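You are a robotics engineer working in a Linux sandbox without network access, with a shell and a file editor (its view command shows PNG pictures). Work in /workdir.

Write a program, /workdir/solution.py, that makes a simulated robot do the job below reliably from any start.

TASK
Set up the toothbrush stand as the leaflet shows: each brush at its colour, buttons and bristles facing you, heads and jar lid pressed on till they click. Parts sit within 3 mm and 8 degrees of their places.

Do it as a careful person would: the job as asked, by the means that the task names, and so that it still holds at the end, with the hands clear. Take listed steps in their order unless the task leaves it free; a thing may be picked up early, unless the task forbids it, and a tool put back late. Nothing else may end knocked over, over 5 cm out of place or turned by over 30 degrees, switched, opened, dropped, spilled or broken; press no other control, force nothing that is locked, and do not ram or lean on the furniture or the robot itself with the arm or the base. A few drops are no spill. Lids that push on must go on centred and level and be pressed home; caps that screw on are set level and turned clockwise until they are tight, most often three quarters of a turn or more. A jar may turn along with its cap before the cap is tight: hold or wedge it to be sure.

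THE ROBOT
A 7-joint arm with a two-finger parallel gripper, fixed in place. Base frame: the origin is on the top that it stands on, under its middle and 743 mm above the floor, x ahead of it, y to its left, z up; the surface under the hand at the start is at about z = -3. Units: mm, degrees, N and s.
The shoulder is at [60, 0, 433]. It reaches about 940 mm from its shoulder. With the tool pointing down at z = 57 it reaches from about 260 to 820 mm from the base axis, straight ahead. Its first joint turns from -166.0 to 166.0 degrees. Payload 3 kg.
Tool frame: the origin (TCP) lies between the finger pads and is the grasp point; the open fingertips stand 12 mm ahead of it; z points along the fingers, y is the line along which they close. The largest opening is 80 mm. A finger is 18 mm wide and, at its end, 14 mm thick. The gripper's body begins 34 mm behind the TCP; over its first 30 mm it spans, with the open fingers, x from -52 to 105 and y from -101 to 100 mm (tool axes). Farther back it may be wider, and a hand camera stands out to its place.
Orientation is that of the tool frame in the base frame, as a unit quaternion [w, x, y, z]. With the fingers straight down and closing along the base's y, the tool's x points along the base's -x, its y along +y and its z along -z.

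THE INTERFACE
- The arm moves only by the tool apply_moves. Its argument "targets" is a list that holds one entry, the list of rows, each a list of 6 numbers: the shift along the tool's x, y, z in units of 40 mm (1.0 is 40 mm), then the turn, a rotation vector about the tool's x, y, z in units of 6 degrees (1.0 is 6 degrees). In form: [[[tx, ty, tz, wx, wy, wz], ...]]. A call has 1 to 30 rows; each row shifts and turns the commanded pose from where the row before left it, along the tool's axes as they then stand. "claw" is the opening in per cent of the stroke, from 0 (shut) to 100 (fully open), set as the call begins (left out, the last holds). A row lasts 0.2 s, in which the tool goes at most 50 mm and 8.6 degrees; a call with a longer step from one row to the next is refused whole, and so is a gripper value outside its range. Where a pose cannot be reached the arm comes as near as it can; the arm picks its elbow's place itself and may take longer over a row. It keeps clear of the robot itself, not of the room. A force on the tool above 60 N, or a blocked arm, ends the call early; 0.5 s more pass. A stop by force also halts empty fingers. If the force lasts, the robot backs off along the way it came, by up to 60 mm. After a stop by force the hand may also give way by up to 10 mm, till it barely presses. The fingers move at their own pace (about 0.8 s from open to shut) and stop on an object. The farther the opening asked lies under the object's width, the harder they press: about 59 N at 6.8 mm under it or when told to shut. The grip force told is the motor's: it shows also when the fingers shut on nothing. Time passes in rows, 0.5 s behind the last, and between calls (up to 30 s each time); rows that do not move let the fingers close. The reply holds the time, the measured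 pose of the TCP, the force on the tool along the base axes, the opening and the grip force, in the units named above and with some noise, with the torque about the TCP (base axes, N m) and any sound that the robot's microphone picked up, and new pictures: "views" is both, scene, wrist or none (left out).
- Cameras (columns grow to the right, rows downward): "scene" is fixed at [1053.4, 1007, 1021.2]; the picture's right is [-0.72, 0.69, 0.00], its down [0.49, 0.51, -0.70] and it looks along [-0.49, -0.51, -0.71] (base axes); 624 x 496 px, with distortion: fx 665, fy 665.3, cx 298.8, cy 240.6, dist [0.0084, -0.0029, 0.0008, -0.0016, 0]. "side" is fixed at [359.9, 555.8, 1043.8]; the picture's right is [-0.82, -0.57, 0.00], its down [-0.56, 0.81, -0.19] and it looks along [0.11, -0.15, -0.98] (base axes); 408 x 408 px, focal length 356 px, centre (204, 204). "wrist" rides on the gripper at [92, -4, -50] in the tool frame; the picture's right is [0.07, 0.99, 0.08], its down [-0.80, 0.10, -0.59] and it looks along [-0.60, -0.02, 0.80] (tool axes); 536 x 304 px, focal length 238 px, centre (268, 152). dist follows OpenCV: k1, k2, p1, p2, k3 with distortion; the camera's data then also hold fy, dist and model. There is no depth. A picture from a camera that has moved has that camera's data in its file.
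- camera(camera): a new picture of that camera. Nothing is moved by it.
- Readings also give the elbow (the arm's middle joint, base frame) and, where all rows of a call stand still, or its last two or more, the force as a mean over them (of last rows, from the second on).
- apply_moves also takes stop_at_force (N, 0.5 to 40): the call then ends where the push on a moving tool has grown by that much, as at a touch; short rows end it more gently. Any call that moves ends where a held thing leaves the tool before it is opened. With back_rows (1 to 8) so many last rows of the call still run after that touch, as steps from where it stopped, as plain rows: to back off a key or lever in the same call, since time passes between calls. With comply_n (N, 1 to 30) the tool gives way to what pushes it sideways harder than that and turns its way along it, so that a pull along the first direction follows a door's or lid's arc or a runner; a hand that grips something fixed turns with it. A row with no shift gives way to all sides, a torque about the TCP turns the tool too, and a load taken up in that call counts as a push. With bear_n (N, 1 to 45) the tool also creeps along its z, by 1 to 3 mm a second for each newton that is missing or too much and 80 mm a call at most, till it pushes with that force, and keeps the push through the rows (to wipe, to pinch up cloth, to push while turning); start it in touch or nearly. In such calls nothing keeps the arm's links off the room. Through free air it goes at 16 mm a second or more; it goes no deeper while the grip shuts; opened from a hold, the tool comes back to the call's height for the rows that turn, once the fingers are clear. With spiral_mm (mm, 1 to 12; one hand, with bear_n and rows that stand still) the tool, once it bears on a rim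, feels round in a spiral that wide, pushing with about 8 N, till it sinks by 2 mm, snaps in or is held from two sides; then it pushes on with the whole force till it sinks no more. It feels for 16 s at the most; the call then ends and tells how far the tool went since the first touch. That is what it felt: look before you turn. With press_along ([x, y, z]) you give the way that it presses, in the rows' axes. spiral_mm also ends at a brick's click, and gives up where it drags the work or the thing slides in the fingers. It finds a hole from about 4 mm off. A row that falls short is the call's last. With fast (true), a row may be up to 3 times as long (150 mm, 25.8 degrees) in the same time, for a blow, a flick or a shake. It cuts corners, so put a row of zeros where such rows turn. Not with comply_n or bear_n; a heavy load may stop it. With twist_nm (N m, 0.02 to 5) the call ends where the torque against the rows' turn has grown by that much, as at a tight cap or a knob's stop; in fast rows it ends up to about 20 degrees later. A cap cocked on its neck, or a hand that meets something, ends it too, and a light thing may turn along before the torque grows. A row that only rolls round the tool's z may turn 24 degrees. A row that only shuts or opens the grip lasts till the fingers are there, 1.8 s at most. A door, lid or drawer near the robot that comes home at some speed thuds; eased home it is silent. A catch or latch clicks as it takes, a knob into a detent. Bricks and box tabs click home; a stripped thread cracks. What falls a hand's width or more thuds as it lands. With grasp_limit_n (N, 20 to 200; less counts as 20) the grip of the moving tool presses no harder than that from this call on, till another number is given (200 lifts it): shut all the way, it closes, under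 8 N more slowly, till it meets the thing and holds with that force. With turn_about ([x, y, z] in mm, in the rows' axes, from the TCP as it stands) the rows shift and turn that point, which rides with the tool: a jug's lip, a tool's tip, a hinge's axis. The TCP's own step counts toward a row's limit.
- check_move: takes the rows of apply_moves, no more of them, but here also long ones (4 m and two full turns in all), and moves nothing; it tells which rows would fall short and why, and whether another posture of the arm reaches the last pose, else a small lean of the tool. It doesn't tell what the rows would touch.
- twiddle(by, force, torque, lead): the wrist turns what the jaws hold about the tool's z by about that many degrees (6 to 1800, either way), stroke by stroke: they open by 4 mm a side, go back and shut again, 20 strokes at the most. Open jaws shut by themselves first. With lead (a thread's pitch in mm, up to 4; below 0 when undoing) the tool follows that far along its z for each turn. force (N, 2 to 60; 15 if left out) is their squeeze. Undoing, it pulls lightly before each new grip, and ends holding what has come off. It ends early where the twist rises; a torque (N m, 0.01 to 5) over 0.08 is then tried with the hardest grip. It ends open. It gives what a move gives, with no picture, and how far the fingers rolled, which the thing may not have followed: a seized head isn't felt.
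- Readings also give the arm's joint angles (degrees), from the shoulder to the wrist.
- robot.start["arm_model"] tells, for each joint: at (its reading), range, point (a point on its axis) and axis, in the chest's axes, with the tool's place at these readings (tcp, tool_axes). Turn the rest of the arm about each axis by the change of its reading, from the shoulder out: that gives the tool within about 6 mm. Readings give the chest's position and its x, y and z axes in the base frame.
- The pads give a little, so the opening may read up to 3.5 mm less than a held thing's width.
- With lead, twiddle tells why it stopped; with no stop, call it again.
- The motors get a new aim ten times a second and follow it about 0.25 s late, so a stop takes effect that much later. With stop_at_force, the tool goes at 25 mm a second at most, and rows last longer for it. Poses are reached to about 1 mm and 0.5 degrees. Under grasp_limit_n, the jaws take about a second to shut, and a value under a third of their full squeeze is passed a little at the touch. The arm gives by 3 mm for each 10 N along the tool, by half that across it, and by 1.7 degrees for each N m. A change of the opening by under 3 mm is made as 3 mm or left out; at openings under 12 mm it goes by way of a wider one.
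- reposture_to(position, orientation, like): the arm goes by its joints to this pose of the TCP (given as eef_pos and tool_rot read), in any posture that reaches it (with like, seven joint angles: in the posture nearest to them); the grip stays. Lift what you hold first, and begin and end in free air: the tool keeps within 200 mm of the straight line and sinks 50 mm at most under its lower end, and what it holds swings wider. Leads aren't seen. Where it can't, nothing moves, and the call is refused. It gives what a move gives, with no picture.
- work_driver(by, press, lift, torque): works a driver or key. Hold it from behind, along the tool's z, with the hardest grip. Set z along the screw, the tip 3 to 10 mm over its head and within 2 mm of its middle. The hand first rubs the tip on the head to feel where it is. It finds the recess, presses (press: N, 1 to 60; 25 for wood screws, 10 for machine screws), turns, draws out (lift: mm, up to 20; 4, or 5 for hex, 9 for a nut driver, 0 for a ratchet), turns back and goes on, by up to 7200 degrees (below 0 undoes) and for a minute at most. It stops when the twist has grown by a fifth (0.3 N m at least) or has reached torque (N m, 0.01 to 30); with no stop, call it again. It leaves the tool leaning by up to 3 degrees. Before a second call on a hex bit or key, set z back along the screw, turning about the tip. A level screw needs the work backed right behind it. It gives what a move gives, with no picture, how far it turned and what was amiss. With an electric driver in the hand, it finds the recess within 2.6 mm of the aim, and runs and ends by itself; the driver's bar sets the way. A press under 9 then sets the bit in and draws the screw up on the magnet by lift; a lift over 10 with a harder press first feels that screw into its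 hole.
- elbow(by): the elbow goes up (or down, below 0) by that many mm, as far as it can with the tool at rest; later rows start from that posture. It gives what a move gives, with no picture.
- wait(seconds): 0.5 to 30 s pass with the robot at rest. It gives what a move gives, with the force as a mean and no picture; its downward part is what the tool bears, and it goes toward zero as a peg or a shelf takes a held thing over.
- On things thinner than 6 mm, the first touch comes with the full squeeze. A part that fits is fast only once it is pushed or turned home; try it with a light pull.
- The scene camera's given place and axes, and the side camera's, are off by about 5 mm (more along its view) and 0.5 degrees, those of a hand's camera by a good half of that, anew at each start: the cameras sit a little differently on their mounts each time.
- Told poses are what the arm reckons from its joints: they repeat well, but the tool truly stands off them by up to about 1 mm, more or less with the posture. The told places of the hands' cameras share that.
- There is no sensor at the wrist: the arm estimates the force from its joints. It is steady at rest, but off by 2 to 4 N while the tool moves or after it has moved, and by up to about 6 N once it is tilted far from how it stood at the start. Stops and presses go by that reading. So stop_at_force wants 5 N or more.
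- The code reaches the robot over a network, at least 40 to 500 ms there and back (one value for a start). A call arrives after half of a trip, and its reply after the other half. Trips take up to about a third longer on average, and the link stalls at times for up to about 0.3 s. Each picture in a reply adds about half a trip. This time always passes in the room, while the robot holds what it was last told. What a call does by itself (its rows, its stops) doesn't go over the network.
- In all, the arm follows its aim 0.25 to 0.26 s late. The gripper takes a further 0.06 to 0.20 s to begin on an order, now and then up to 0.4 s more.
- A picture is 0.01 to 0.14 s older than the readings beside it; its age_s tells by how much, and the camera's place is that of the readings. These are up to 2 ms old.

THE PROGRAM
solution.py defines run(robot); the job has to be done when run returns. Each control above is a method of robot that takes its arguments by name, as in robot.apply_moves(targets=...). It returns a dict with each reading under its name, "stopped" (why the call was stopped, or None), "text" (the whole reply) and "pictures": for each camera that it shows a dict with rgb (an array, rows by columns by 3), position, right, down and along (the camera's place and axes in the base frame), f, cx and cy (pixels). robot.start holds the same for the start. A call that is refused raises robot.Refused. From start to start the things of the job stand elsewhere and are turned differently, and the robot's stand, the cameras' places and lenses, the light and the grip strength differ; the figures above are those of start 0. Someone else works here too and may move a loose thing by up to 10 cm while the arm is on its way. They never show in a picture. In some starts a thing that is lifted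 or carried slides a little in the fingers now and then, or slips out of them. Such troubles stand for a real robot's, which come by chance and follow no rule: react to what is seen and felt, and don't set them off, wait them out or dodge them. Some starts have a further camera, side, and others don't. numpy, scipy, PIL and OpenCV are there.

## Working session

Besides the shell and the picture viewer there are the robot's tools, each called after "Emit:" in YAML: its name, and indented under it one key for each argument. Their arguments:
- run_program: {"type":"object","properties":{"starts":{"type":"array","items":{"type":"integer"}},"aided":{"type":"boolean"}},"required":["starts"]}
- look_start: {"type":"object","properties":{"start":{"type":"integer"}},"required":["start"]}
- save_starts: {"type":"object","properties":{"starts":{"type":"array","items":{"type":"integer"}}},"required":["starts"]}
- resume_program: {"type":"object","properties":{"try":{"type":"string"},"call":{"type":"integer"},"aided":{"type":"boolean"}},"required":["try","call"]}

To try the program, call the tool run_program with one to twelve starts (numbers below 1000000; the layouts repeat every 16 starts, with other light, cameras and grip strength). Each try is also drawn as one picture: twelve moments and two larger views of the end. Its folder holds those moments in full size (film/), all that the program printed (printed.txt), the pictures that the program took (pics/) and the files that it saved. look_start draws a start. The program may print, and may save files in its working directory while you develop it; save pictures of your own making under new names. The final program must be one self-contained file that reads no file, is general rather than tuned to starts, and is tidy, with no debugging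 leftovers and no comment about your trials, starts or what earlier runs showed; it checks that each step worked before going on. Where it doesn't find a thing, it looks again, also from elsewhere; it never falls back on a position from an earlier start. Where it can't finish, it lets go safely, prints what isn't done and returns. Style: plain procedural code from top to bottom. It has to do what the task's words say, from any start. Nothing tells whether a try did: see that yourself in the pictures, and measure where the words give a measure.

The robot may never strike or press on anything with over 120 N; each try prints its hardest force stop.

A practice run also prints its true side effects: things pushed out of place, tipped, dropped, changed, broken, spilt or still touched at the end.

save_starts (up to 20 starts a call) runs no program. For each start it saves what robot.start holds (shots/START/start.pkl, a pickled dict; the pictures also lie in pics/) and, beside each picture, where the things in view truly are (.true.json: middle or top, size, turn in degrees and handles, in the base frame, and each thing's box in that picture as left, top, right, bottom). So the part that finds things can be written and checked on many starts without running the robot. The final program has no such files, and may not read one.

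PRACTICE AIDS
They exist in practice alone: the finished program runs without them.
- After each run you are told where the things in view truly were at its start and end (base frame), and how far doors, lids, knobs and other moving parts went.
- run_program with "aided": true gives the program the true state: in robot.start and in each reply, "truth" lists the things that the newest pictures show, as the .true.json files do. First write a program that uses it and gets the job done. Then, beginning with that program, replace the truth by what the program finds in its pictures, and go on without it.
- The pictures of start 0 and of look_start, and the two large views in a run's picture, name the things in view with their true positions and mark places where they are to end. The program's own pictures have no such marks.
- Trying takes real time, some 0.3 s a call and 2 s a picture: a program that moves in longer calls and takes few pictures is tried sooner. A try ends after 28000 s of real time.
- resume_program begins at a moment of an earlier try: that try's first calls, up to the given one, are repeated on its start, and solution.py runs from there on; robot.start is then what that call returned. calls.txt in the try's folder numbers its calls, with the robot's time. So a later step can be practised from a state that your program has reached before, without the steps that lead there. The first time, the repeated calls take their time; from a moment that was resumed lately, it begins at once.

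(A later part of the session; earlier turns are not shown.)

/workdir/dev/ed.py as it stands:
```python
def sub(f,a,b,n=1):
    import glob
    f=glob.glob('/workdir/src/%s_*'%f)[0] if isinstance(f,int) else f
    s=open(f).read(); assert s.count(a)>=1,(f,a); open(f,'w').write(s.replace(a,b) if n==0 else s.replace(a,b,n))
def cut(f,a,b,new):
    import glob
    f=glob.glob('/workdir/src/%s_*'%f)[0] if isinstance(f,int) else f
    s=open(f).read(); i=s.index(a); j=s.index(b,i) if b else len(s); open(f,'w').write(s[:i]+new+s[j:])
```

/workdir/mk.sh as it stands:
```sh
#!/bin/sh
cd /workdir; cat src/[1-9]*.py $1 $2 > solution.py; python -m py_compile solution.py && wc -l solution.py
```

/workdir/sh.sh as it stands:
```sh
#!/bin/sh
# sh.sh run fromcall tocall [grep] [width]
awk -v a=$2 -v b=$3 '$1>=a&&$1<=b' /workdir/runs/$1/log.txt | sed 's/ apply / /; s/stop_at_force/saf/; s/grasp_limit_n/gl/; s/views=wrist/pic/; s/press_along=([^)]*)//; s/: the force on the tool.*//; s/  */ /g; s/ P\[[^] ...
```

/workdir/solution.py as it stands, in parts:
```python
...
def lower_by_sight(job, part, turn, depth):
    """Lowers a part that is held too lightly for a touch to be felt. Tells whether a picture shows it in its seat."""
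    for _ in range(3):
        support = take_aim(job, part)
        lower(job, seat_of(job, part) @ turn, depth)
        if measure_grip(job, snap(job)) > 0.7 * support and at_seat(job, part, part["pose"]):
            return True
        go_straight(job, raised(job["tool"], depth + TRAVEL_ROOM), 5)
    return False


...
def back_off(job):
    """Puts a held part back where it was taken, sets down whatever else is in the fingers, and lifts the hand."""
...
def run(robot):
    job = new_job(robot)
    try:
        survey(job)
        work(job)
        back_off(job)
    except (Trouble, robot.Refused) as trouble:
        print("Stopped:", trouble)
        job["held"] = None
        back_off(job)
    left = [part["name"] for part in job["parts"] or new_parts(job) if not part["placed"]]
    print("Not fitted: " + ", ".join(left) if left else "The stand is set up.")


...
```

Emit:
run_program:
  starts: [78,79,81,83,90]
  aided: true

```text
start 78: the program ran to its end; ended at 806 s after 350 calls; force stops 0; side effects: none; picture: runs/031_start78/film.png
truly, at the start (base frame, mm): toothbrush stand middle [472.0, 322.0, 13.0], turned 168.0 degrees; white brush rail middle [268.0, 405.0, 12.0], turned 69.0 degrees; red toothbrush handle middle [731.0, 256.0, 71.0], turned -29.0 degrees; red toothbrush head middle [776.0, 310.0, 39.0], turned 162.0 degrees; yellow toothbrush handle middle [839.0, 238.0, 71.0], turned 115.0 degrees; yellow toothbrush head middle [714.0, 330.0, 39.0], turned 152.0 degrees; green toothbrush handle middle [678.0, 265.0, 71.0], turned 122.0 degrees; green toothbrush head middle [752.0, 332.0, 39.0], turned 176.0 degrees; blue toothbrush handle middle [785.0, 247.0, 71.0], turned 166.0 degrees; blue toothbrush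 head middle [851.0, 319.0, 39.0], turned 177.0 degrees; teal rinsing cup middle [113.0, 420.0, 40.0], turned -2.0 degrees; pink toothpaste tube middle [200.0, 412.0, 57.0], turned 167.0 degrees; orange sand timer middle [153.0, 502.0, 38.0], turned 73.0 degrees; white floss pick jar middle [216.0, 467.0, 24.0], turned 164.0 degrees; bamboo jar lid middle [194.0, 524.0, 12.0], turned 38.0 degrees; brush stand leaflet middle [402.0, 73.0, 127.0], turned 162.0 degrees
truly, at the end (base frame, mm): toothbrush stand middle [472.0, 322.0, 13.0], turned 168.0 degrees; white brush rail middle [464.0, 289.0, 19.0], turned 168.0 degrees; red toothbrush handle middle [546.0, 269.0, 78.0], turned 167.0 degrees; red toothbrush head middle [547.0, 271.0, 164.0], turned 169.0 degrees; yellow toothbrush handle middle [490.0, 280.0, 78.0], turned 170.0 degrees; yellow toothbrush head middle [491.0, 282.0, 164.0], turned 169.0 degrees; green toothbrush handle middle [437.0, 292.0, 78.0], turned 169.0 degrees; green toothbrush head middle [437.0, 294.0, 164.0], turned 169.0 degrees; blue toothbrush handle middle [381.0, 303.0, 78.0], turned 168.0 degrees; blue toothbrush head middle [381.0, 305.0, 164.0], turned 170.0 degrees; teal rinsing cup middle [566.0, 335.0, 46.0], turned 147.0 degrees; pink toothpaste tube middle [500.0, 348.0, 64.0], turned 168.0 degrees; orange sand timer middle [449.0, 359.0, 45.0], turned -176.0 degrees; white floss pick jar middle [390.0, 372.0, 31.0], turned 14.0 degrees; bamboo jar lid middle [390.0, 372.0, 53.0], turned 76.0 degrees; rinsing things board middle [199.0, 439.0, 0.0], turned 162.0 degrees
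The stand is set up.
WORST xy,z,yaw,tilt [1.9 1.2 2.  0. ]
calls 350 pics 79 cpu 123

start 79: the program ran to its end; ended at 779 s after 357 calls; force stops 0; side effects: none; picture: runs/031_start79/film.png
truly, at the start (base frame, mm): toothbrush stand middle [458.0, 236.0, 15.0], turned -180.0 degrees; white brush rail middle [225.0, 338.0, 12.0], turned 108.0 degrees; red toothbrush handle middle [734.0, 238.0, 76.0], turned 35.0 degrees; red toothbrush head middle [843.0, 272.0, 43.0], turned 123.0 degrees; yellow toothbrush handle middle [681.0, 262.0, 76.0], turned 128.0 degrees; yellow toothbrush head middle [777.0, 298.0, 43.0], turned 157.0 degrees; green toothbrush handle middle [787.0, 214.0, 76.0], turned 48.0 degrees; green toothbrush head middle [876.0, 248.0, 43.0], turned 169.0 degrees; blue toothbrush handle middle [839.0, 191.0, 76.0], turned -42.0 degrees; blue toothbrush head middle [701.0, 333.0, 43.0], turned 161.0 degrees; teal rinsing cup middle [102.0, 294.0, 42.0], turned 20.0 degrees; pink toothpaste tube middle [171.0, 273.0, 60.0], turned 15.0 degrees; orange sand timer middle [79.0, 345.0, 40.0], turned -140.0 degrees; white floss pick jar middle [154.0, 355.0, 25.0], turned -8.0 degrees; bamboo jar lid middle [131.0, 427.0, 12.0], turned 119.0 degrees; brush stand leaflet middle [486.0, -50.0, 127.0], turned -170.0 degrees
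truly, at the end (base frame, mm): toothbrush stand middle [458.0, 236.0, 15.0], turned -180.0 degrees; white brush rail middle [457.0, 199.0, 21.0], turned -180.0 degrees; red toothbrush handle middle [546.0, 197.0, 84.0], turned -180.0 degrees; red toothbrush head middle [546.0, 199.0, 175.0], turned -180.0 degrees; yellow toothbrush handle middle [487.0, 197.0, 84.0], turned -179.0 degrees; yellow toothbrush head middle [487.0, 199.0, 175.0], turned -179.0 degrees; green toothbrush handle middle [427.0, 195.0, 84.0], turned -179.0 degrees; green toothbrush head middle [427.0, 197.0, 175.0], turned -179.0 degrees; blue toothbrush handle middle [367.0, 194.0, 84.0], turned -179.0 degrees; blue toothbrush head middle [367.0, 196.0, 175.0], turned -180.0 degrees; teal rinsing cup middle [553.0, 269.0, 50.0], turned -50.0 degrees; pink toothpaste tube middle [482.0, 269.0, 69.0], turned 1.0 degrees; orange sand timer middle [426.0, 268.0, 49.0], turned 11.0 degrees; white floss pick jar middle [363.0, 269.0, 34.0], turned 62.0 degrees; bamboo jar lid middle [363.0, 269.0, 57.0], turned -70.0 degrees; rinsing things board middle [167.0, 336.0, 0.0], turned -174.0 degrees
The stand is set up.
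WORST xy,z,yaw,tilt [2.  1.2 1.  0. ]
calls 357 pics 76 cpu 112

start 81: the program ran to its end; ended at 838 s after 379 calls; force stops 0; side effects: none; picture: runs/031_start81/film.png
truly, at the start (base frame, mm): toothbrush stand middle [398.0, 458.0, 11.0], turned -163.0 degrees; white brush rail middle [134.0, 428.0, 10.0], turned 83.0 degrees; red toothbrush handle middle [771.0, 418.0, 70.0], turned 87.0 degrees; red toothbrush head middle [649.0, 449.0, 38.0], turned -144.0 degrees; yellow toothbrush handle middle [660.0, 403.0, 70.0], turned 45.0 degrees; yellow toothbrush head middle [744.0, 515.0, 38.0], turned -147.0 degrees; green toothbrush handle middle [602.0, 365.0, 70.0], turned 15.0 degrees; green toothbrush head middle [609.0, 450.0, 38.0], turned -125.0 degrees; blue toothbrush handle middle [715.0, 410.0, 70.0], turned 117.0 degrees; blue toothbrush head middle [694.0, 494.0, 38.0], turned -173.0 degrees; teal rinsing cup middle [3.0, 381.0, 38.0], turned 62.0 degrees; pink toothpaste tube middle [66.0, 375.0, 56.0], turned 131.0 degrees; orange sand timer middle [8.0, 469.0, 36.0], turned -81.0 degrees; white floss pick jar middle [71.0, 468.0, 22.0], turned -12.0 degrees; bamboo jar lid middle [33.0, 525.0, 10.0], turned 71.0 degrees; brush stand leaflet middle [473.0, 136.0, 125.0], turned 174.0 degrees
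truly, at the end (base frame, mm): toothbrush stand middle [398.0, 459.0, 11.0], turned -163.0 degrees; white brush rail middle [408.0, 425.0, 17.0], turned -163.0 degrees; red toothbrush handle middle [492.0, 448.0, 78.0], turned -161.0 degrees; red toothbrush head middle [491.0, 450.0, 166.0], turned -162.0 degrees; yellow toothbrush handle middle [436.0, 431.0, 78.0], turned -164.0 degrees; yellow toothbrush head middle [436.0, 433.0, 166.0], turned -162.0 degrees; green toothbrush handle middle [382.0, 414.0, 78.0], turned -161.0 degrees; green toothbrush head middle [381.0, 416.0, 166.0], turned -163.0 degrees; blue toothbrush handle middle [327.0, 397.0, 78.0], turned -161.0 degrees; blue toothbrush head middle [327.0, 399.0, 166.0], turned -164.0 degrees; teal rinsing cup middle [475.0, 516.0, 45.0], turned 80.0 degrees; pink toothpaste tube middle [412.0, 497.0, 63.0], turned -163.0 degrees; orange sand timer middle [360.0, 480.0, 44.0], turned -58.0 degrees; white floss pick jar middle [302.0, 463.0, 29.0], turned 107.0 degrees; bamboo jar lid middle [302.0, 463.0, 52.0], turned 123.0 degrees; rinsing things board middle [63.0, 429.0, -3.0], turned 169.0 degrees
The stand is set up.
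WORST xy,z,yaw,tilt [1.1 0.8 2.  0. ]
calls 379 pics 77 cpu 141

start 83: the program ran to its end; ended at 862 s after 350 calls; force stops 1, the hardest at 60 N; side effects: none; picture: runs/031_start83/film.png
truly, at the start (base frame, mm): toothbrush stand middle [559.0, 130.0, 11.0], turned 137.0 degrees; white brush rail middle [374.0, 304.0, 10.0], turned 61.0 degrees; red toothbrush handle middle [780.0, -8.0, 70.0], turned 143.0 degrees; red toothbrush head middle [812.0, 50.0, 38.0], turned 81.0 degrees; yellow toothbrush handle middle [745.0, 35.0, 70.0], turned 48.0 degrees; yellow toothbrush head middle [789.0, 70.0, 38.0], turned 142.0 degrees; green toothbrush handle middle [815.0, -51.0, 70.0], turned -105.0 degrees; green toothbrush head middle [862.0, -18.0, 38.0], turned 148.0 degrees; blue toothbrush handle middle [849.0, -93.0, 70.0], turned 153.0 degrees; blue toothbrush head middle [898.0, -31.0, 38.0], turned 166.0 degrees; teal rinsing cup middle [220.0, 354.0, 38.0], turned -44.0 degrees; pink toothpaste tube middle [264.0, 325.0, 55.0], turned -101.0 degrees; orange sand timer middle [245.0, 438.0, 36.0], turned -84.0 degrees; white floss pick jar middle [294.0, 387.0, 22.0], turned 112.0 degrees; bamboo jar lid middle [278.0, 471.0, 10.0], turned 117.0 degrees; rinsing things board middle [308.0, 362.0, -3.0], turned 151.0 degrees
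truly, at the end (base frame, mm): toothbrush stand middle [559.0, 130.0, 11.0], turned 137.0 degrees; white brush rail middle [536.0, 105.0, 17.0], turned 137.0 degrees; red toothbrush handle middle [597.0, 44.0, 77.0], turned 138.0 degrees; red toothbrush head middle [598.0, 45.0, 164.0], turned 137.0 degrees; yellow toothbrush handle middle [555.0, 83.0, 77.0], turned 138.0 degrees; yellow toothbrush head middle [556.0, 85.0, 164.0], turned 138.0 degrees; green toothbrush handle middle [514.0, 122.0, 77.0], turned 137.0 degrees; green toothbrush head middle [516.0, 123.0, 164.0], turned 137.0 degrees; blue toothbrush handle middle [473.0, 161.0, 77.0], turned 136.0 degrees; blue toothbrush head middle [474.0, 162.0, 164.0], turned 138.0 degrees; teal rinsing cup middle [647.0, 91.0, 45.0], turned -47.0 degrees; pink toothpaste tube middle [597.0, 137.0, 63.0], turned -43.0 degrees; orange sand timer middle [558.0, 174.0, 44.0], turned -37.0 degrees; white floss pick jar middle [515.0, 215.0, 29.0], turned 169.0 degrees; bamboo jar lid middle [515.0, 215.0, 51.0], turned 154.0 degrees; brush stand leaflet middle [425.0, -79.0, 125.0], turned 134.0 degrees
The stand is set up.
WORST xy,z,yaw,tilt [1.4 2.  1.  0. ] rail [1.1 2.  0.  0. ] cup [0.9 2.  0.  0. ] tube [0.5 2.  0.  0. ] timer [0.7 2.  0.  0. ] jar [1.1 2.  0.  0. ]
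calls 350 pics 74 cpu 114

start 90: the program ran to its end; ended at 793 s after 344 calls; force stops 0; side effects: none; picture: runs/031_start90/film.png
truly, at the start (base frame, mm): toothbrush stand middle [622.0, 269.0, 11.0], turned 158.0 degrees; white brush rail middle [397.0, 345.0, 9.0], turned 69.0 degrees; red toothbrush handle middle [875.0, -33.0, 73.0], turned -6.0 degrees; red toothbrush head middle [873.0, 78.0, 39.0], turned 128.0 degrees; yellow toothbrush handle middle [827.0, -1.0, 73.0], turned -121.0 degrees; yellow toothbrush head middle [760.0, 148.0, 39.0], turned -180.0 degrees; green toothbrush handle middle [730.0, 61.0, 73.0], turned -25.0 degrees; green toothbrush head middle [904.0, 43.0, 39.0], turned 165.0 degrees; blue toothbrush handle middle [778.0, 30.0, 73.0], turned 22.0 degrees; blue toothbrush head middle [817.0, 72.0, 39.0], turned 146.0 degrees; teal rinsing cup middle [258.0, 357.0, 39.0], turned -35.0 degrees; pink toothpaste tube middle [333.0, 331.0, 57.0], turned 61.0 degrees; orange sand timer middle [283.0, 423.0, 37.0], turned -104.0 degrees; white floss pick jar middle [339.0, 388.0, 22.0], turned -97.0 degrees; bamboo jar lid middle [296.0, 480.0, 9.0], turned 123.0 degrees; brush stand leaflet middle [388.0, -43.0, 124.0], turned 153.0 degrees
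truly, at the end (base frame, mm): toothbrush stand middle [623.0, 270.0, 11.0], turned 158.0 degrees; white brush rail middle [609.0, 236.0, 17.0], turned 158.0 degrees; red toothbrush handle middle [692.0, 200.0, 81.0], turned 161.0 degrees; red toothbrush head middle [693.0, 202.0, 172.0], turned 158.0 degrees; yellow toothbrush handle middle [636.0, 222.0, 81.0], turned 158.0 degrees; yellow toothbrush head middle [637.0, 224.0, 172.0], turned 158.0 degrees; green toothbrush handle middle [580.0, 245.0, 81.0], turned 158.0 degrees; green toothbrush head middle [581.0, 247.0, 172.0], turned 158.0 degrees; blue toothbrush handle middle [524.0, 265.0, 81.0], turned 157.0 degrees; blue toothbrush head middle [525.0, 268.0, 172.0], turned 158.0 degrees; teal rinsing cup middle [723.0, 265.0, 47.0], turned 43.0 degrees; pink toothpaste tube middle [657.0, 291.0, 65.0], turned 158.0 degrees; orange sand timer middle [605.0, 312.0, 45.0], turned 14.0 degrees; white floss pick jar middle [548.0, 335.0, 30.0], turned 111.0 degrees; bamboo jar lid middle [548.0, 335.0, 53.0], turned 151.0 degrees; rinsing things board middle [331.0, 370.0, -4.0], turned 159.0 degrees
The stand is set up.
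WORST xy,z,yaw,tilt [2.  0.8 3.  0. ]
calls 344 pics 76 cpu 138
```

```bash
cd /workdir && grep -n "passed its\|the force on the tool p" runs/031_start83/log.txt | cut -c1-150; grep "passed its" runs/031_start83/texts.txt | cut -c1-250;  n=$(awk '/F\[/{s=$0; sub(/.*F\[/,"",s); sub(/\].*/,"",s); split(s,a," "); if(a[3]>44)print $1}' runs/031_start83/log.txt | head -1); ./sh.sh 031_start83 $((n-8)) $((n+6)) . 150; ./sh.sh 031_start83 0 999 'lower_by_sight|/measure_grip|fit tube|gl=20' | sed -n '/gl=20/,/\/lower_by/p' | head -14
```

```text
482: 228   . apply n6 bear_n=38 press_along=(-0.26 -0.01 0.97) p[477.1 162.7 183.6] F[ 1.1 -0.2  3. ] gap12.7 g66 stopped in row 3: the force on the t
stopped in row 3: the force on the tool passed its limit at 60 N (the readings are from after the stop); the commanded pose is now the measured one
 0 survey 
 0 survey_stand 
 1 . n13  p[573.4 151.5 335.8] F[0.7 0.3 0.3] gap80.0 g0 
 2 . n1 pic p[573.4 151.7 336. ] F[0.8 0.3 0.3] gap80.0 g0 q[ 22 6 -10 126 18 52 67] =v0
 3 . n8  p[642.3 113.4 325.7] F[-0.8 -0.3 0.8] gap80.0 g0 
 4 . n1 pic p[642.1 113.3 325.4] F[-0.5 0.1 0.3] gap80.0 g0 q[13 27 -9 96 23 81 42] =v1
 5 . n23  p[543.2 179.8 334. ] F[ 0.7 0.3 -0.2] gap80.0 g0 
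 6 . n1 pic p[543. 179.9 333.8] F[ 0.7 0.3 -0.3] gap80.0 g0 q[ 22 10 4 119 -19 68 -38] =v2
 39 . n3 claw=0.00 gl=200 p[378.8 315.3 19.1] F[1.1 1.1 1.4] gap47.1 g66 
 43 /measure_grip -> 0.89
 58 . n3 claw=0.00 gl=200 p[814.9 -50.3 107.3] F[ 1.1 0.7 -1. ] gap22.0 g66 
 63 /measure_grip -> 0.90
 82 . n3 claw=0.00 gl=200 p[779. -7.8 108.2] F[ 1. 0.6 -0.6] gap22.3 g66 
 86 /measure_grip -> 0.89
 105 . n3 claw=0.00 gl=200 p[744.7 35.6 108. ] F[0. 0.2 0.3] gap22.0 g66 
 109 /measure_grip -> 0.97
 123 . n3 claw=0.00 gl=200 p[847.7 -93.3 108.1] F[-0.1 0.7 -0.6] gap20.8 g66 
 127 /measure_grip -> 0.96
 144 . n3 claw=0.00 gl=200 p[790.3 71.8 58.3] F[0.4 0.2 1.1] gap12.7 g66 
 149 /measure_grip -> 0.88
 168 . n3 claw=0.00 gl=200 p[812.1 50.6 58.2] F[0.7 1.5 0.3] gap12.7 g66 
 172 /measure_grip -> 0.93
```

```bash
cd /workdir && ./sh.sh 031_start83 217 240 . 130; for r in runs/03*; do awk '/ lower_by_sight/{c=1} c&&/measure_grip ->/{printf "%s ",$NF} /\/lower_by_sight/{c=0; printf "| "}' $r/log.txt; done
```

```text
 217 . n5 p[896.3 -30.6 88.2] F[ 1.4 1.5 -2.3] gap12.7 g66 
 217 /pick_up -> None TRUE[896 -32 32 y167 t1]
 217 put_in blue head P[0.0 0.0 0.0 y0.0 t0.0] P[895.5 -34.4 32.4 y166.0 t0.1]
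 218 . n20 p[473.3 161.7 226.1] F[ 1.5 0.9 -1.3] gap12.7 g66 
 219 . n1 pic p[473.6 161.7 226. ] F[ 1.6 0.9 -1.3] gap12.7 g65 q[ 57 6 -33 149 -58 27 -59] =v48
 219 measure_grip v48
 219 fit blue head (v48) P[471.0 158.9 170.2 y137.3 t0.2] -> P[472.1 160.1 170.1 y136.6 t1.4] 0.92 TRUE[473 160 170 y138 t2]
 219 /measure_grip -> 0.92
 219 fit blue handle (v48) P[471.1 160.3 9.5 y135.8 t0.0] -> P[471.7 161.2 9.5 y135.8 t0.0] 0.91 TRUE[472 161 10 y136 t0]
 219 lower P[471.7 161.2 127.8 y137.1 t0.0] 16.48
 220 . n2 p[473.8 164.1 226. ] F[ 0.6 0.6 -1.2] gap12.7 g66 
 221 . n9 saf=6 p[474.2 164.2 203.7] F[ 1.3 0.1 -0.8] gap12.7 g66 
 222 . n2 saf=6 p[473.9 164.3 202.8] F[ 0.9 -0.1 -0.6] gap12.7 g66 
 223 . n2 saf=6 p[473.8 164.2 202.7] F[ 1.3 -0.4 -0.5] gap12.7 g66 
 224 . n24 saf=6 p[474.1 163.8 195.6] F[ 2. -1.3 2.5] gap12.7 g66 stopped in row 9
 224 /lower -> 11.97
 225 . n6 bear_n=14 p[475.7 163. 189.9] F[1.1 0.2 8.9] gap12.7 g66 
 226 . n6 bear_n=22 p[476.5 163.4 188.3] F[ 0.6 0.2 22.9] gap12.7 g67 
 227 . n6 bear_n=30 p[477.7 163.7 187.3] F[-0.1 0.6 31. ] gap12.7 g66 
 228 . n6 bear_n=38 p[477.1 162.7 183.6] F[ 1.1 -0.2 3. ] gap12.7 g66 stopped in row 3
 229 . n6 bear_n=3 p[476.8 162.8 183.6] F[ 1.8 -0.8 5.2] gap12.7 g66 
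 230 . n3 claw=41.39 p[476.6 162.8 183.6] F[ 2.6 -0.5 -1.2] gap32.9 g0 
 231 . n5 p[477.3 163. 228.3] F[ 1.2 -0.5 -1.8] gap32.9 g0 
 231 /put_in -> None TRUE[474 162 128 y138 t1]
 231 check_fit blue head P[471.7 161.2 127.8 y137.1 t0.0]
 232 . n1 pic p[477.4 163.1 228.1] F[ 1.2 -0.5 -1.8] gap32.9 g0 q[ 55 6 -31 148 -56 28 -62] =v49
 232 fit blue head (v49) P[471.7 161.2 127.8 y137.1 t0.0] -> P[472.4 160.9 127.8 y137.2 t0.0] 0.95 TRUE[474 162 128 y138 t1]
 232 /check_fit -> None TRUE[474 162 128 y138 t1]
 232 next_part -> tube 3s
 232 size_up tube P[264.3 324.8 2.9 y79.3 t0.0]
 233 . elbow n0 by=100 p[477.4 163.2 228.1] F[ 1.2 -0.6 -1.8] gap32.9 g0 
 234 . n13  p[233.5 334.1 206. ] F[ 2.3 -0.4 -2.9] gap80.0 g0 
 235 . n1 pic p[233.8 333.8 206. ] F[ 2.4 -0.4 -2.8] gap80.0 g0 q[ 72 2 -8 156 -28 29 -48] =v50
 235 fit cup (v50) P[219.7 353.9 3.1 y0.1 t0.0] -> P[219.4 353.7 3.1 y0.1 t0.0] 0.92 TRUE[220 354 2 y-44 t0]
 235 fit tube (v50) P[264.3 324.8 2.9 y79.3 t0.0] -> P[264.0 324.3 2.9 y78.9 t0.0] 0.90 TRUE[264 325 2 y-101 t0]
 235 fit timer (v50) P[245.4 437.6 2.3 y9.5 t0.0] -> P[244.9 437.6 2.3 y9.5 t0.0] 0.87 TRUE[245 438 2 y-84 t0]
 235 fit jar (v50) P[293.6 386.7 2.4 y-0.0 t0.0] -> P[293.2 386.8 2.4 y-0.0 t0.0] 0.95 TRUE[294 387 2 y112 t0]
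 235 fit lid (v50) P[278.1 471.0 2.2 y0.0 t0.0] -> P[277.4 471.1 2.2 y0.0 t0.0] 0.91 TRUE[278 471 2 y117 t0]
 235 /size_up -> (v50 True) TRUE[264 325 2 y-101 t0]
 235 plan tube P[264.0 324.3 2.9 y78.9 t0.0] -> (fit tube T[-0.0 0.0 92.2 s-90.0 l10.0] P[597.5 137.2 8.6 y137.1 t0.0]) TRUE[264 3
 235 pick_up tube T[-0.0 0.0 92.2 s-90.0 l10.0] v50 P[264.0 324.3 2.9 y78.9 t0.0]
 236 . n7 claw=76.81 p[263.7 324.9 138. ] F[ 0. 0.3 -0.3] gap61.1 g0 
 237 . n1 pic p[263.7 325. 137.9] F[ 0.1 0.2 -0.4] gap61.1 g0 q[ 46 16 12 154 23 15 -134] =v51
 237 fit tube (v51) P[264.0 324.3 2.9 y78.9 t0.0] -> P[263.7 325.0 2.9 y79.7 t0.0] 0.90 TRUE[264 325 2 y-101 t0]
 237 fit tube (v50 v51) P[263.7 325.0 2.9 y79.7 t0.0] -> P[263.9 324.9 3.0 y79.3 t0.1] 0.83 TRUE[264 325 2 y-101 t0]
 238 . n2 p[264.8 324.2 126. ] F[0.1 0. 0.4] gap61.1 g0 
 239 . n9 saf=7 p[263.6 324.6 94.5] F[-0.1 0.1 -0.2] gap61.1 g0 
 240 . n3 claw=55.74 gl=20 p[263.6 324.6 94.5] F[-0.2 0.1 -0.2] gap46.2 g0 
0.83 0.62 | 0.71 0.77 | 0.78 0.80 | 0.80 0.80 | 0.76 0.96 | 0.78 0.75 | 0.86 0.81 | 0.92 0.92 | 0.96 0.94 | 0.79 0.87 | 
```

```bash
cd /workdir && cat > /tmp/e10.py <<'EOF'
exec(open('dev/ed.py').read())
sub(50,'> 0.7 * support and','> 0.6 * support and')
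sub(60,'''        job["held"] = None
        back_off(job)
''','''        job["held"] = None
        with suppress(robot.Refused):
            back_off(job)
''')
EOF
python /tmp/e10.py; ./mk.sh; cat > dev/lint.py <<'EOF'
import ast,collections,builtins
src=open('/workdir/solution.py').read(); t=ast.parse(src)
loads=collections.Counter(n.id for n in ast.walk(t) if isinstance(n,ast.Name) and isinstance(n.ctx,ast.Load))
top=set()
for n in t.body:
    if isinstance(n,(ast.FunctionDef,ast.ClassDef)): top.add(n.name)
    elif isinstance(n,(ast.Import,ast.ImportFrom)): top|={a.asname or a.name for a in n.names}
    elif isinstance(n,ast.Assign): top|={x.id for g in n.targets for x in ast.walk(g) if isinstance(x,ast.Name)}
print('unused',[n for n in top if not loads[n]])
for f in t.body:
    if isinstance(f,ast.FunctionDef):
        st={n.id for n in ast.walk(f) if isinstance(n,ast.Name) and isinstance(n.ctx,ast.Store)}|{a.arg for a in ast.walk(f) if isinstance(a,ast.arg)}|{g.name for g in ast.walk(f) if isinstance(g,ast.FunctionDef) and g is not f}
        ld={n.id for n in ast.walk(f) if isinstance(n,ast.Name) and isinstance(n.ctx,ast.Load)}
        if st-ld-{'_'}: print(f.name,'unused',st-ld-{'_'})
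        if ld-st-top-set(dir(builtins)): print(f.name,'UNDEFINED',ld-st-top-set(dir(builtins)))
        if st&top: print(f.name,'shadows',st&top)
L=[(len(l),i+1,l) for i,l in enumerate(src.split('\n')) if len(l)>120]
print(len(L),'long'); 
for n,i,l in L: print(i,n,l)
EOF
python dev/lint.py
```

```text
2045 solution.py
unused ['run']
fallen_guesses shadows {'heading'}
work UNDEFINED {'trouble'}
run UNDEFINED {'trouble'}
35 long
351 122             near = near[(np.abs(near[:, 0] - piece["at"][0]) < half[0]) & (np.abs(near[:, 1] - piece["at"][1]) < half[1])]
460 122     """The length of a path, counted more where a load is high or tilted, or would fall on loose parts or out of reach."""
479 125     places = start[:3, 3] + np.column_stack([t, 3 * t * (1 - t) ** 2, 3 * t ** 2 * (1 - t)]) @ [(goal - start)[:3, 3], *bows]
507 124         paths = [low_path(job, goal, twist, body, skylines, bow, *style) for row in bows for bow, style in zip(row, styles)]
528 125                 note(job, robot.reposture_to(position=reply["eef_pos"], orientation=reply["tool_rot"], like=wanted.tolist()))
598 122     tool = tool_frame((0, 0, 0), side, np.degrees(np.arccos(sight[2])) - slant) @ small_move(np.r_[0, 0, 0, roll * sight])
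877 130             layers.append((view, np.dstack([free * paint_map(job, view, paint) for paint in (part["colour"], "white")] + [free])))
984 126             yield [frame(patch, heading, tilt) @ frame((0, 0, -z), yaw) for heading, tilt, z, yaw in ways], (6, 6, 4, 5, 5, 6)
996 122     return [end @ frame(yaw=spin) for end in ends[:1 + (flips and part["kind"] not in ("rail", "lid"))] for spin in spins]
1068 125     """Turns a handle's pose till its pale button's sides are where the picture shows them. Tells whether it is seen well."""
1109 126         chosen = np.random.default_rng(0).permutation(np.flatnonzero([p in ("own", "inside", "white") for p in paints]))[:260]
1127 133         tools = np.array([view_pose(job, target, side + a, slant + b, distance + c, d) for a, b, c, d in changes[first:first + 120]])
1129 134         height = np.minimum(above_floor(job, carry_all(tools, job["hand"]["cloud"])).min(axis=1), tools[:, 2, 3] - job["table"] - 160)
1138 125     """The leaflet: a slab through the features that lie in one steep plane, with its sides where edges run up that plane."""
1204 126     colours = np.sort(np.where(shown[..., None], [pick_out(view["rgb"], project(view, grid)) for view in views], 255), axis=0)
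1227 123         parts = [part for part in job["parts"] if part["pose"] is not None and (part["colour"] in BRUSH_COLOURS) == brushes
1292 121         at = {"rail": (0, PIN_Y, PLATE_TOP), "head": (0, 0, HANDLE_TOP), "lid": (0, 0, JAR_TOP - LID_PLUG)}[part["kind"]]
1315 124     """A part's trust and pose near where it was. It takes two pictures to tell height and tilt, three for its way round."""
1331 128     views = [look_at(job, place, outward_at(job, place) + side, slant, 320) for side, slant in ((300, 32), (190, 15), (70, 32))]
1340 122         elif sum(in_plain_sight(job, part, view) for view in views) > 1 and np.linalg.norm(middle_of(part) - place) < 260:
1350 123             seats = [raised(seat, height) for seat in ways_round(part, seat_of(job, part), False) for height in (0, 6, 12)]
1355 124             part["pose"] = pose if part["kind"] != "timer" else max(ways_round(part, pose, True), key=lambda way: way[2, 2])
1359 121         if part["placed"] and not (job["things"][part["base"]].get("placed", True) and at_seat(job, part, part["pose"])):
1370 122         places = [carry(frame(stand[:3, 3], yaw_of(job["things"]["leaflet"]["pose"])), (x, 0, 0)) for x in (-330, 0, 330)]
1435 122             yield (1 - abs(lean) / 80) * 0.94 ** rank, [tool_frame((x, 0, z * job["size"]), side, lean) for side in sides]
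1461 127     fingers, body = (above_floor(job, carry_all(tools, points)).min(axis=1) for points in (corners, job["hand"]["cloud"][::3]))
1524 121     """A move that stands a part on a free spot, for a better grip or out of the way, or lays it ready to be stood up."""
1528 124     lying = [max((frame(pitch=pitch) @ frame(-part["middle"], spin - bearing(part["pose"][2])) for pitch in range(80, 101)),
1538 125         goals = [shifted(way, place - (0, 0, carry(way, part["cloud"])[:, 2].min())) for place, way in product(places, ways)]
1628 121     """The fewest neighbours that have to go before a part can be held where it is; fitted ones only as a last resort."""
1791 122     """Those few of the poses that the held part may have slid, and maybe swung, into that suit a picture's edges best."""
1806 121     """Measures how the part sits in the fingers; a slide or a swing has to show clearly. Gives the outline's support."""
1810 125     slack = np.array([1, 0.5, 1, 0.5, 3 if upset or part["kind"] == "rail" else 0.5, 2 * (part["kind"] in ("rail", "head"))])
1865 121     """Presses harder and harder till there are more than so many clicks, then eases off. Tells whether anything gave."""
1955 122     """Makes sure that a part sits in its seat and faces the right way, by one picture or, if that is unclear, by more."""
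```

```bash
cd /workdir && cat mk.sh && ./mk.sh && python dev/lint.py; wc -l src/*
```

```text
#!/bin/sh
cd /workdir; cat src/[1-9]*.py $1 $2 > solution.py; python -m py_compile solution.py && wc -l solution.py
2045 solution.py
unused ['run']
fallen_guesses shadows {'heading'}
work UNDEFINED {'trouble'}
run UNDEFINED {'trouble'}
35 long
351 122             near = near[(np.abs(near[:, 0] - piece["at"][0]) < half[0]) & (np.abs(near[:, 1] - piece["at"][1]) < half[1])]
460 122     """The length of a path, counted more where a load is high or tilted, or would fall on loose parts or out of reach."""
479 125     places = start[:3, 3] + np.column_stack([t, 3 * t * (1 - t) ** 2, 3 * t ** 2 * (1 - t)]) @ [(goal - start)[:3, 3], *bows]
507 124         paths = [low_path(job, goal, twist, body, skylines, bow, *style) for row in bows for bow, style in zip(row, styles)]
528 125                 note(job, robot.reposture_to(position=reply["eef_pos"], orientation=reply["tool_rot"], like=wanted.tolist()))
598 122     tool = tool_frame((0, 0, 0), side, np.degrees(np.arccos(sight[2])) - slant) @ small_move(np.r_[0, 0, 0, roll * sight])
877 130             layers.append((view, np.dstack([free * paint_map(job, view, paint) for paint in (part["colour"], "white")] + [free])))
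984 126             yield [frame(patch, heading, tilt) @ frame((0, 0, -z), yaw) for heading, tilt, z, yaw in ways], (6, 6, 4, 5, 5, 6)
996 122     return [end @ frame(yaw=spin) for end in ends[:1 + (flips and part["kind"] not in ("rail", "lid"))] for spin in spins]
1068 125     """Turns a handle's pose till its pale button's sides are where the picture shows them. Tells whether it is seen well."""
1109 126         chosen = np.random.default_rng(0).permutation(np.flatnonzero([p in ("own", "inside", "white") for p in paints]))[:260]
1127 133         tools = np.array([view_pose(job, target, side + a, slant + b, distance + c, d) for a, b, c, d in changes[first:first + 120]])
1129 134         height = np.minimum(above_floor(job, carry_all(tools, job["hand"]["cloud"])).min(axis=1), tools[:, 2, 3] - job["table"] - 160)
1138 125     """The leaflet: a slab through the features that lie in one steep plane, with its sides where edges run up that plane."""
1204 126     colours = np.sort(np.where(shown[..., None], [pick_out(view["rgb"], project(view, grid)) for view in views], 255), axis=0)
1227 123         parts = [part for part in job["parts"] if part["pose"] is not None and (part["colour"] in BRUSH_COLOURS) == brushes
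1292 121         at = {"rail": (0, PIN_Y, PLATE_TOP), "head": (0, 0, HANDLE_TOP), "lid": (0, 0, JAR_TOP - LID_PLUG)}[part["kind"]]
1315 124     """A part's trust and pose near where it was. It takes two pictures to tell height and tilt, three for its way round."""
1331 128     views = [look_at(job, place, outward_at(job, place) + side, slant, 320) for side, slant in ((300, 32), (190, 15), (70, 32))]
1340 122         elif sum(in_plain_sight(job, part, view) for view in views) > 1 and np.linalg.norm(middle_of(part) - place) < 260:
1350 123             seats = [raised(seat, height) for seat in ways_round(part, seat_of(job, part), False) for height in (0, 6, 12)]
1355 124             part["pose"] = pose if part["kind"] != "timer" else max(ways_round(part, pose, True), key=lambda way: way[2, 2])
1359 121         if part["placed"] and not (job["things"][part["base"]].get("placed", True) and at_seat(job, part, part["pose"])):
1370 122         places = [carry(frame(stand[:3, 3], yaw_of(job["things"]["leaflet"]["pose"])), (x, 0, 0)) for x in (-330, 0, 330)]
1435 122             yield (1 - abs(lean) / 80) * 0.94 ** rank, [tool_frame((x, 0, z * job["size"]), side, lean) for side in sides]
1461 127     fingers, body = (above_floor(job, carry_all(tools, points)).min(axis=1) for points in (corners, job["hand"]["cloud"][::3]))
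1524 121     """A move that stands a part on a free spot, for a better grip or out of the way, or lays it ready to be stood up."""
1528 124     lying = [max((frame(pitch=pitch) @ frame(-part["middle"], spin - bearing(part["pose"][2])) for pitch in range(80, 101)),
1538 125         goals = [shifted(way, place - (0, 0, carry(way, part["cloud"])[:, 2].min())) for place, way in product(places, ways)]
1628 121     """The fewest neighbours that have to go before a part can be held where it is; fitted ones only as a last resort."""
1791 122     """Those few of the poses that the held part may have slid, and maybe swung, into that suit a picture's edges best."""
1806 121     """Measures how the part sits in the fingers; a slide or a swing has to show clearly. Gives the outline's support."""
1810 125     slack = np.array([1, 0.5, 1, 0.5, 3 if upset or part["kind"] == "rail" else 0.5, 2 * (part["kind"] in ("rail", "head"))])
1865 121     """Presses harder and harder till there are more than so many clicks, then eases off. Tells whether anything gave."""
1955 122     """Makes sure that a part sits in its seat and faces the right way, by one picture or, if that is unclear, by more."""
   279 src/10_shapes.py
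   266 src/20_arm.py
   267 src/30_vision.py
   268 src/35_find.py
   297 src/40_survey.py
   285 src/45_plan.py
   304 src/50_handling.py
    79 src/60_main.py
  2045 total
```

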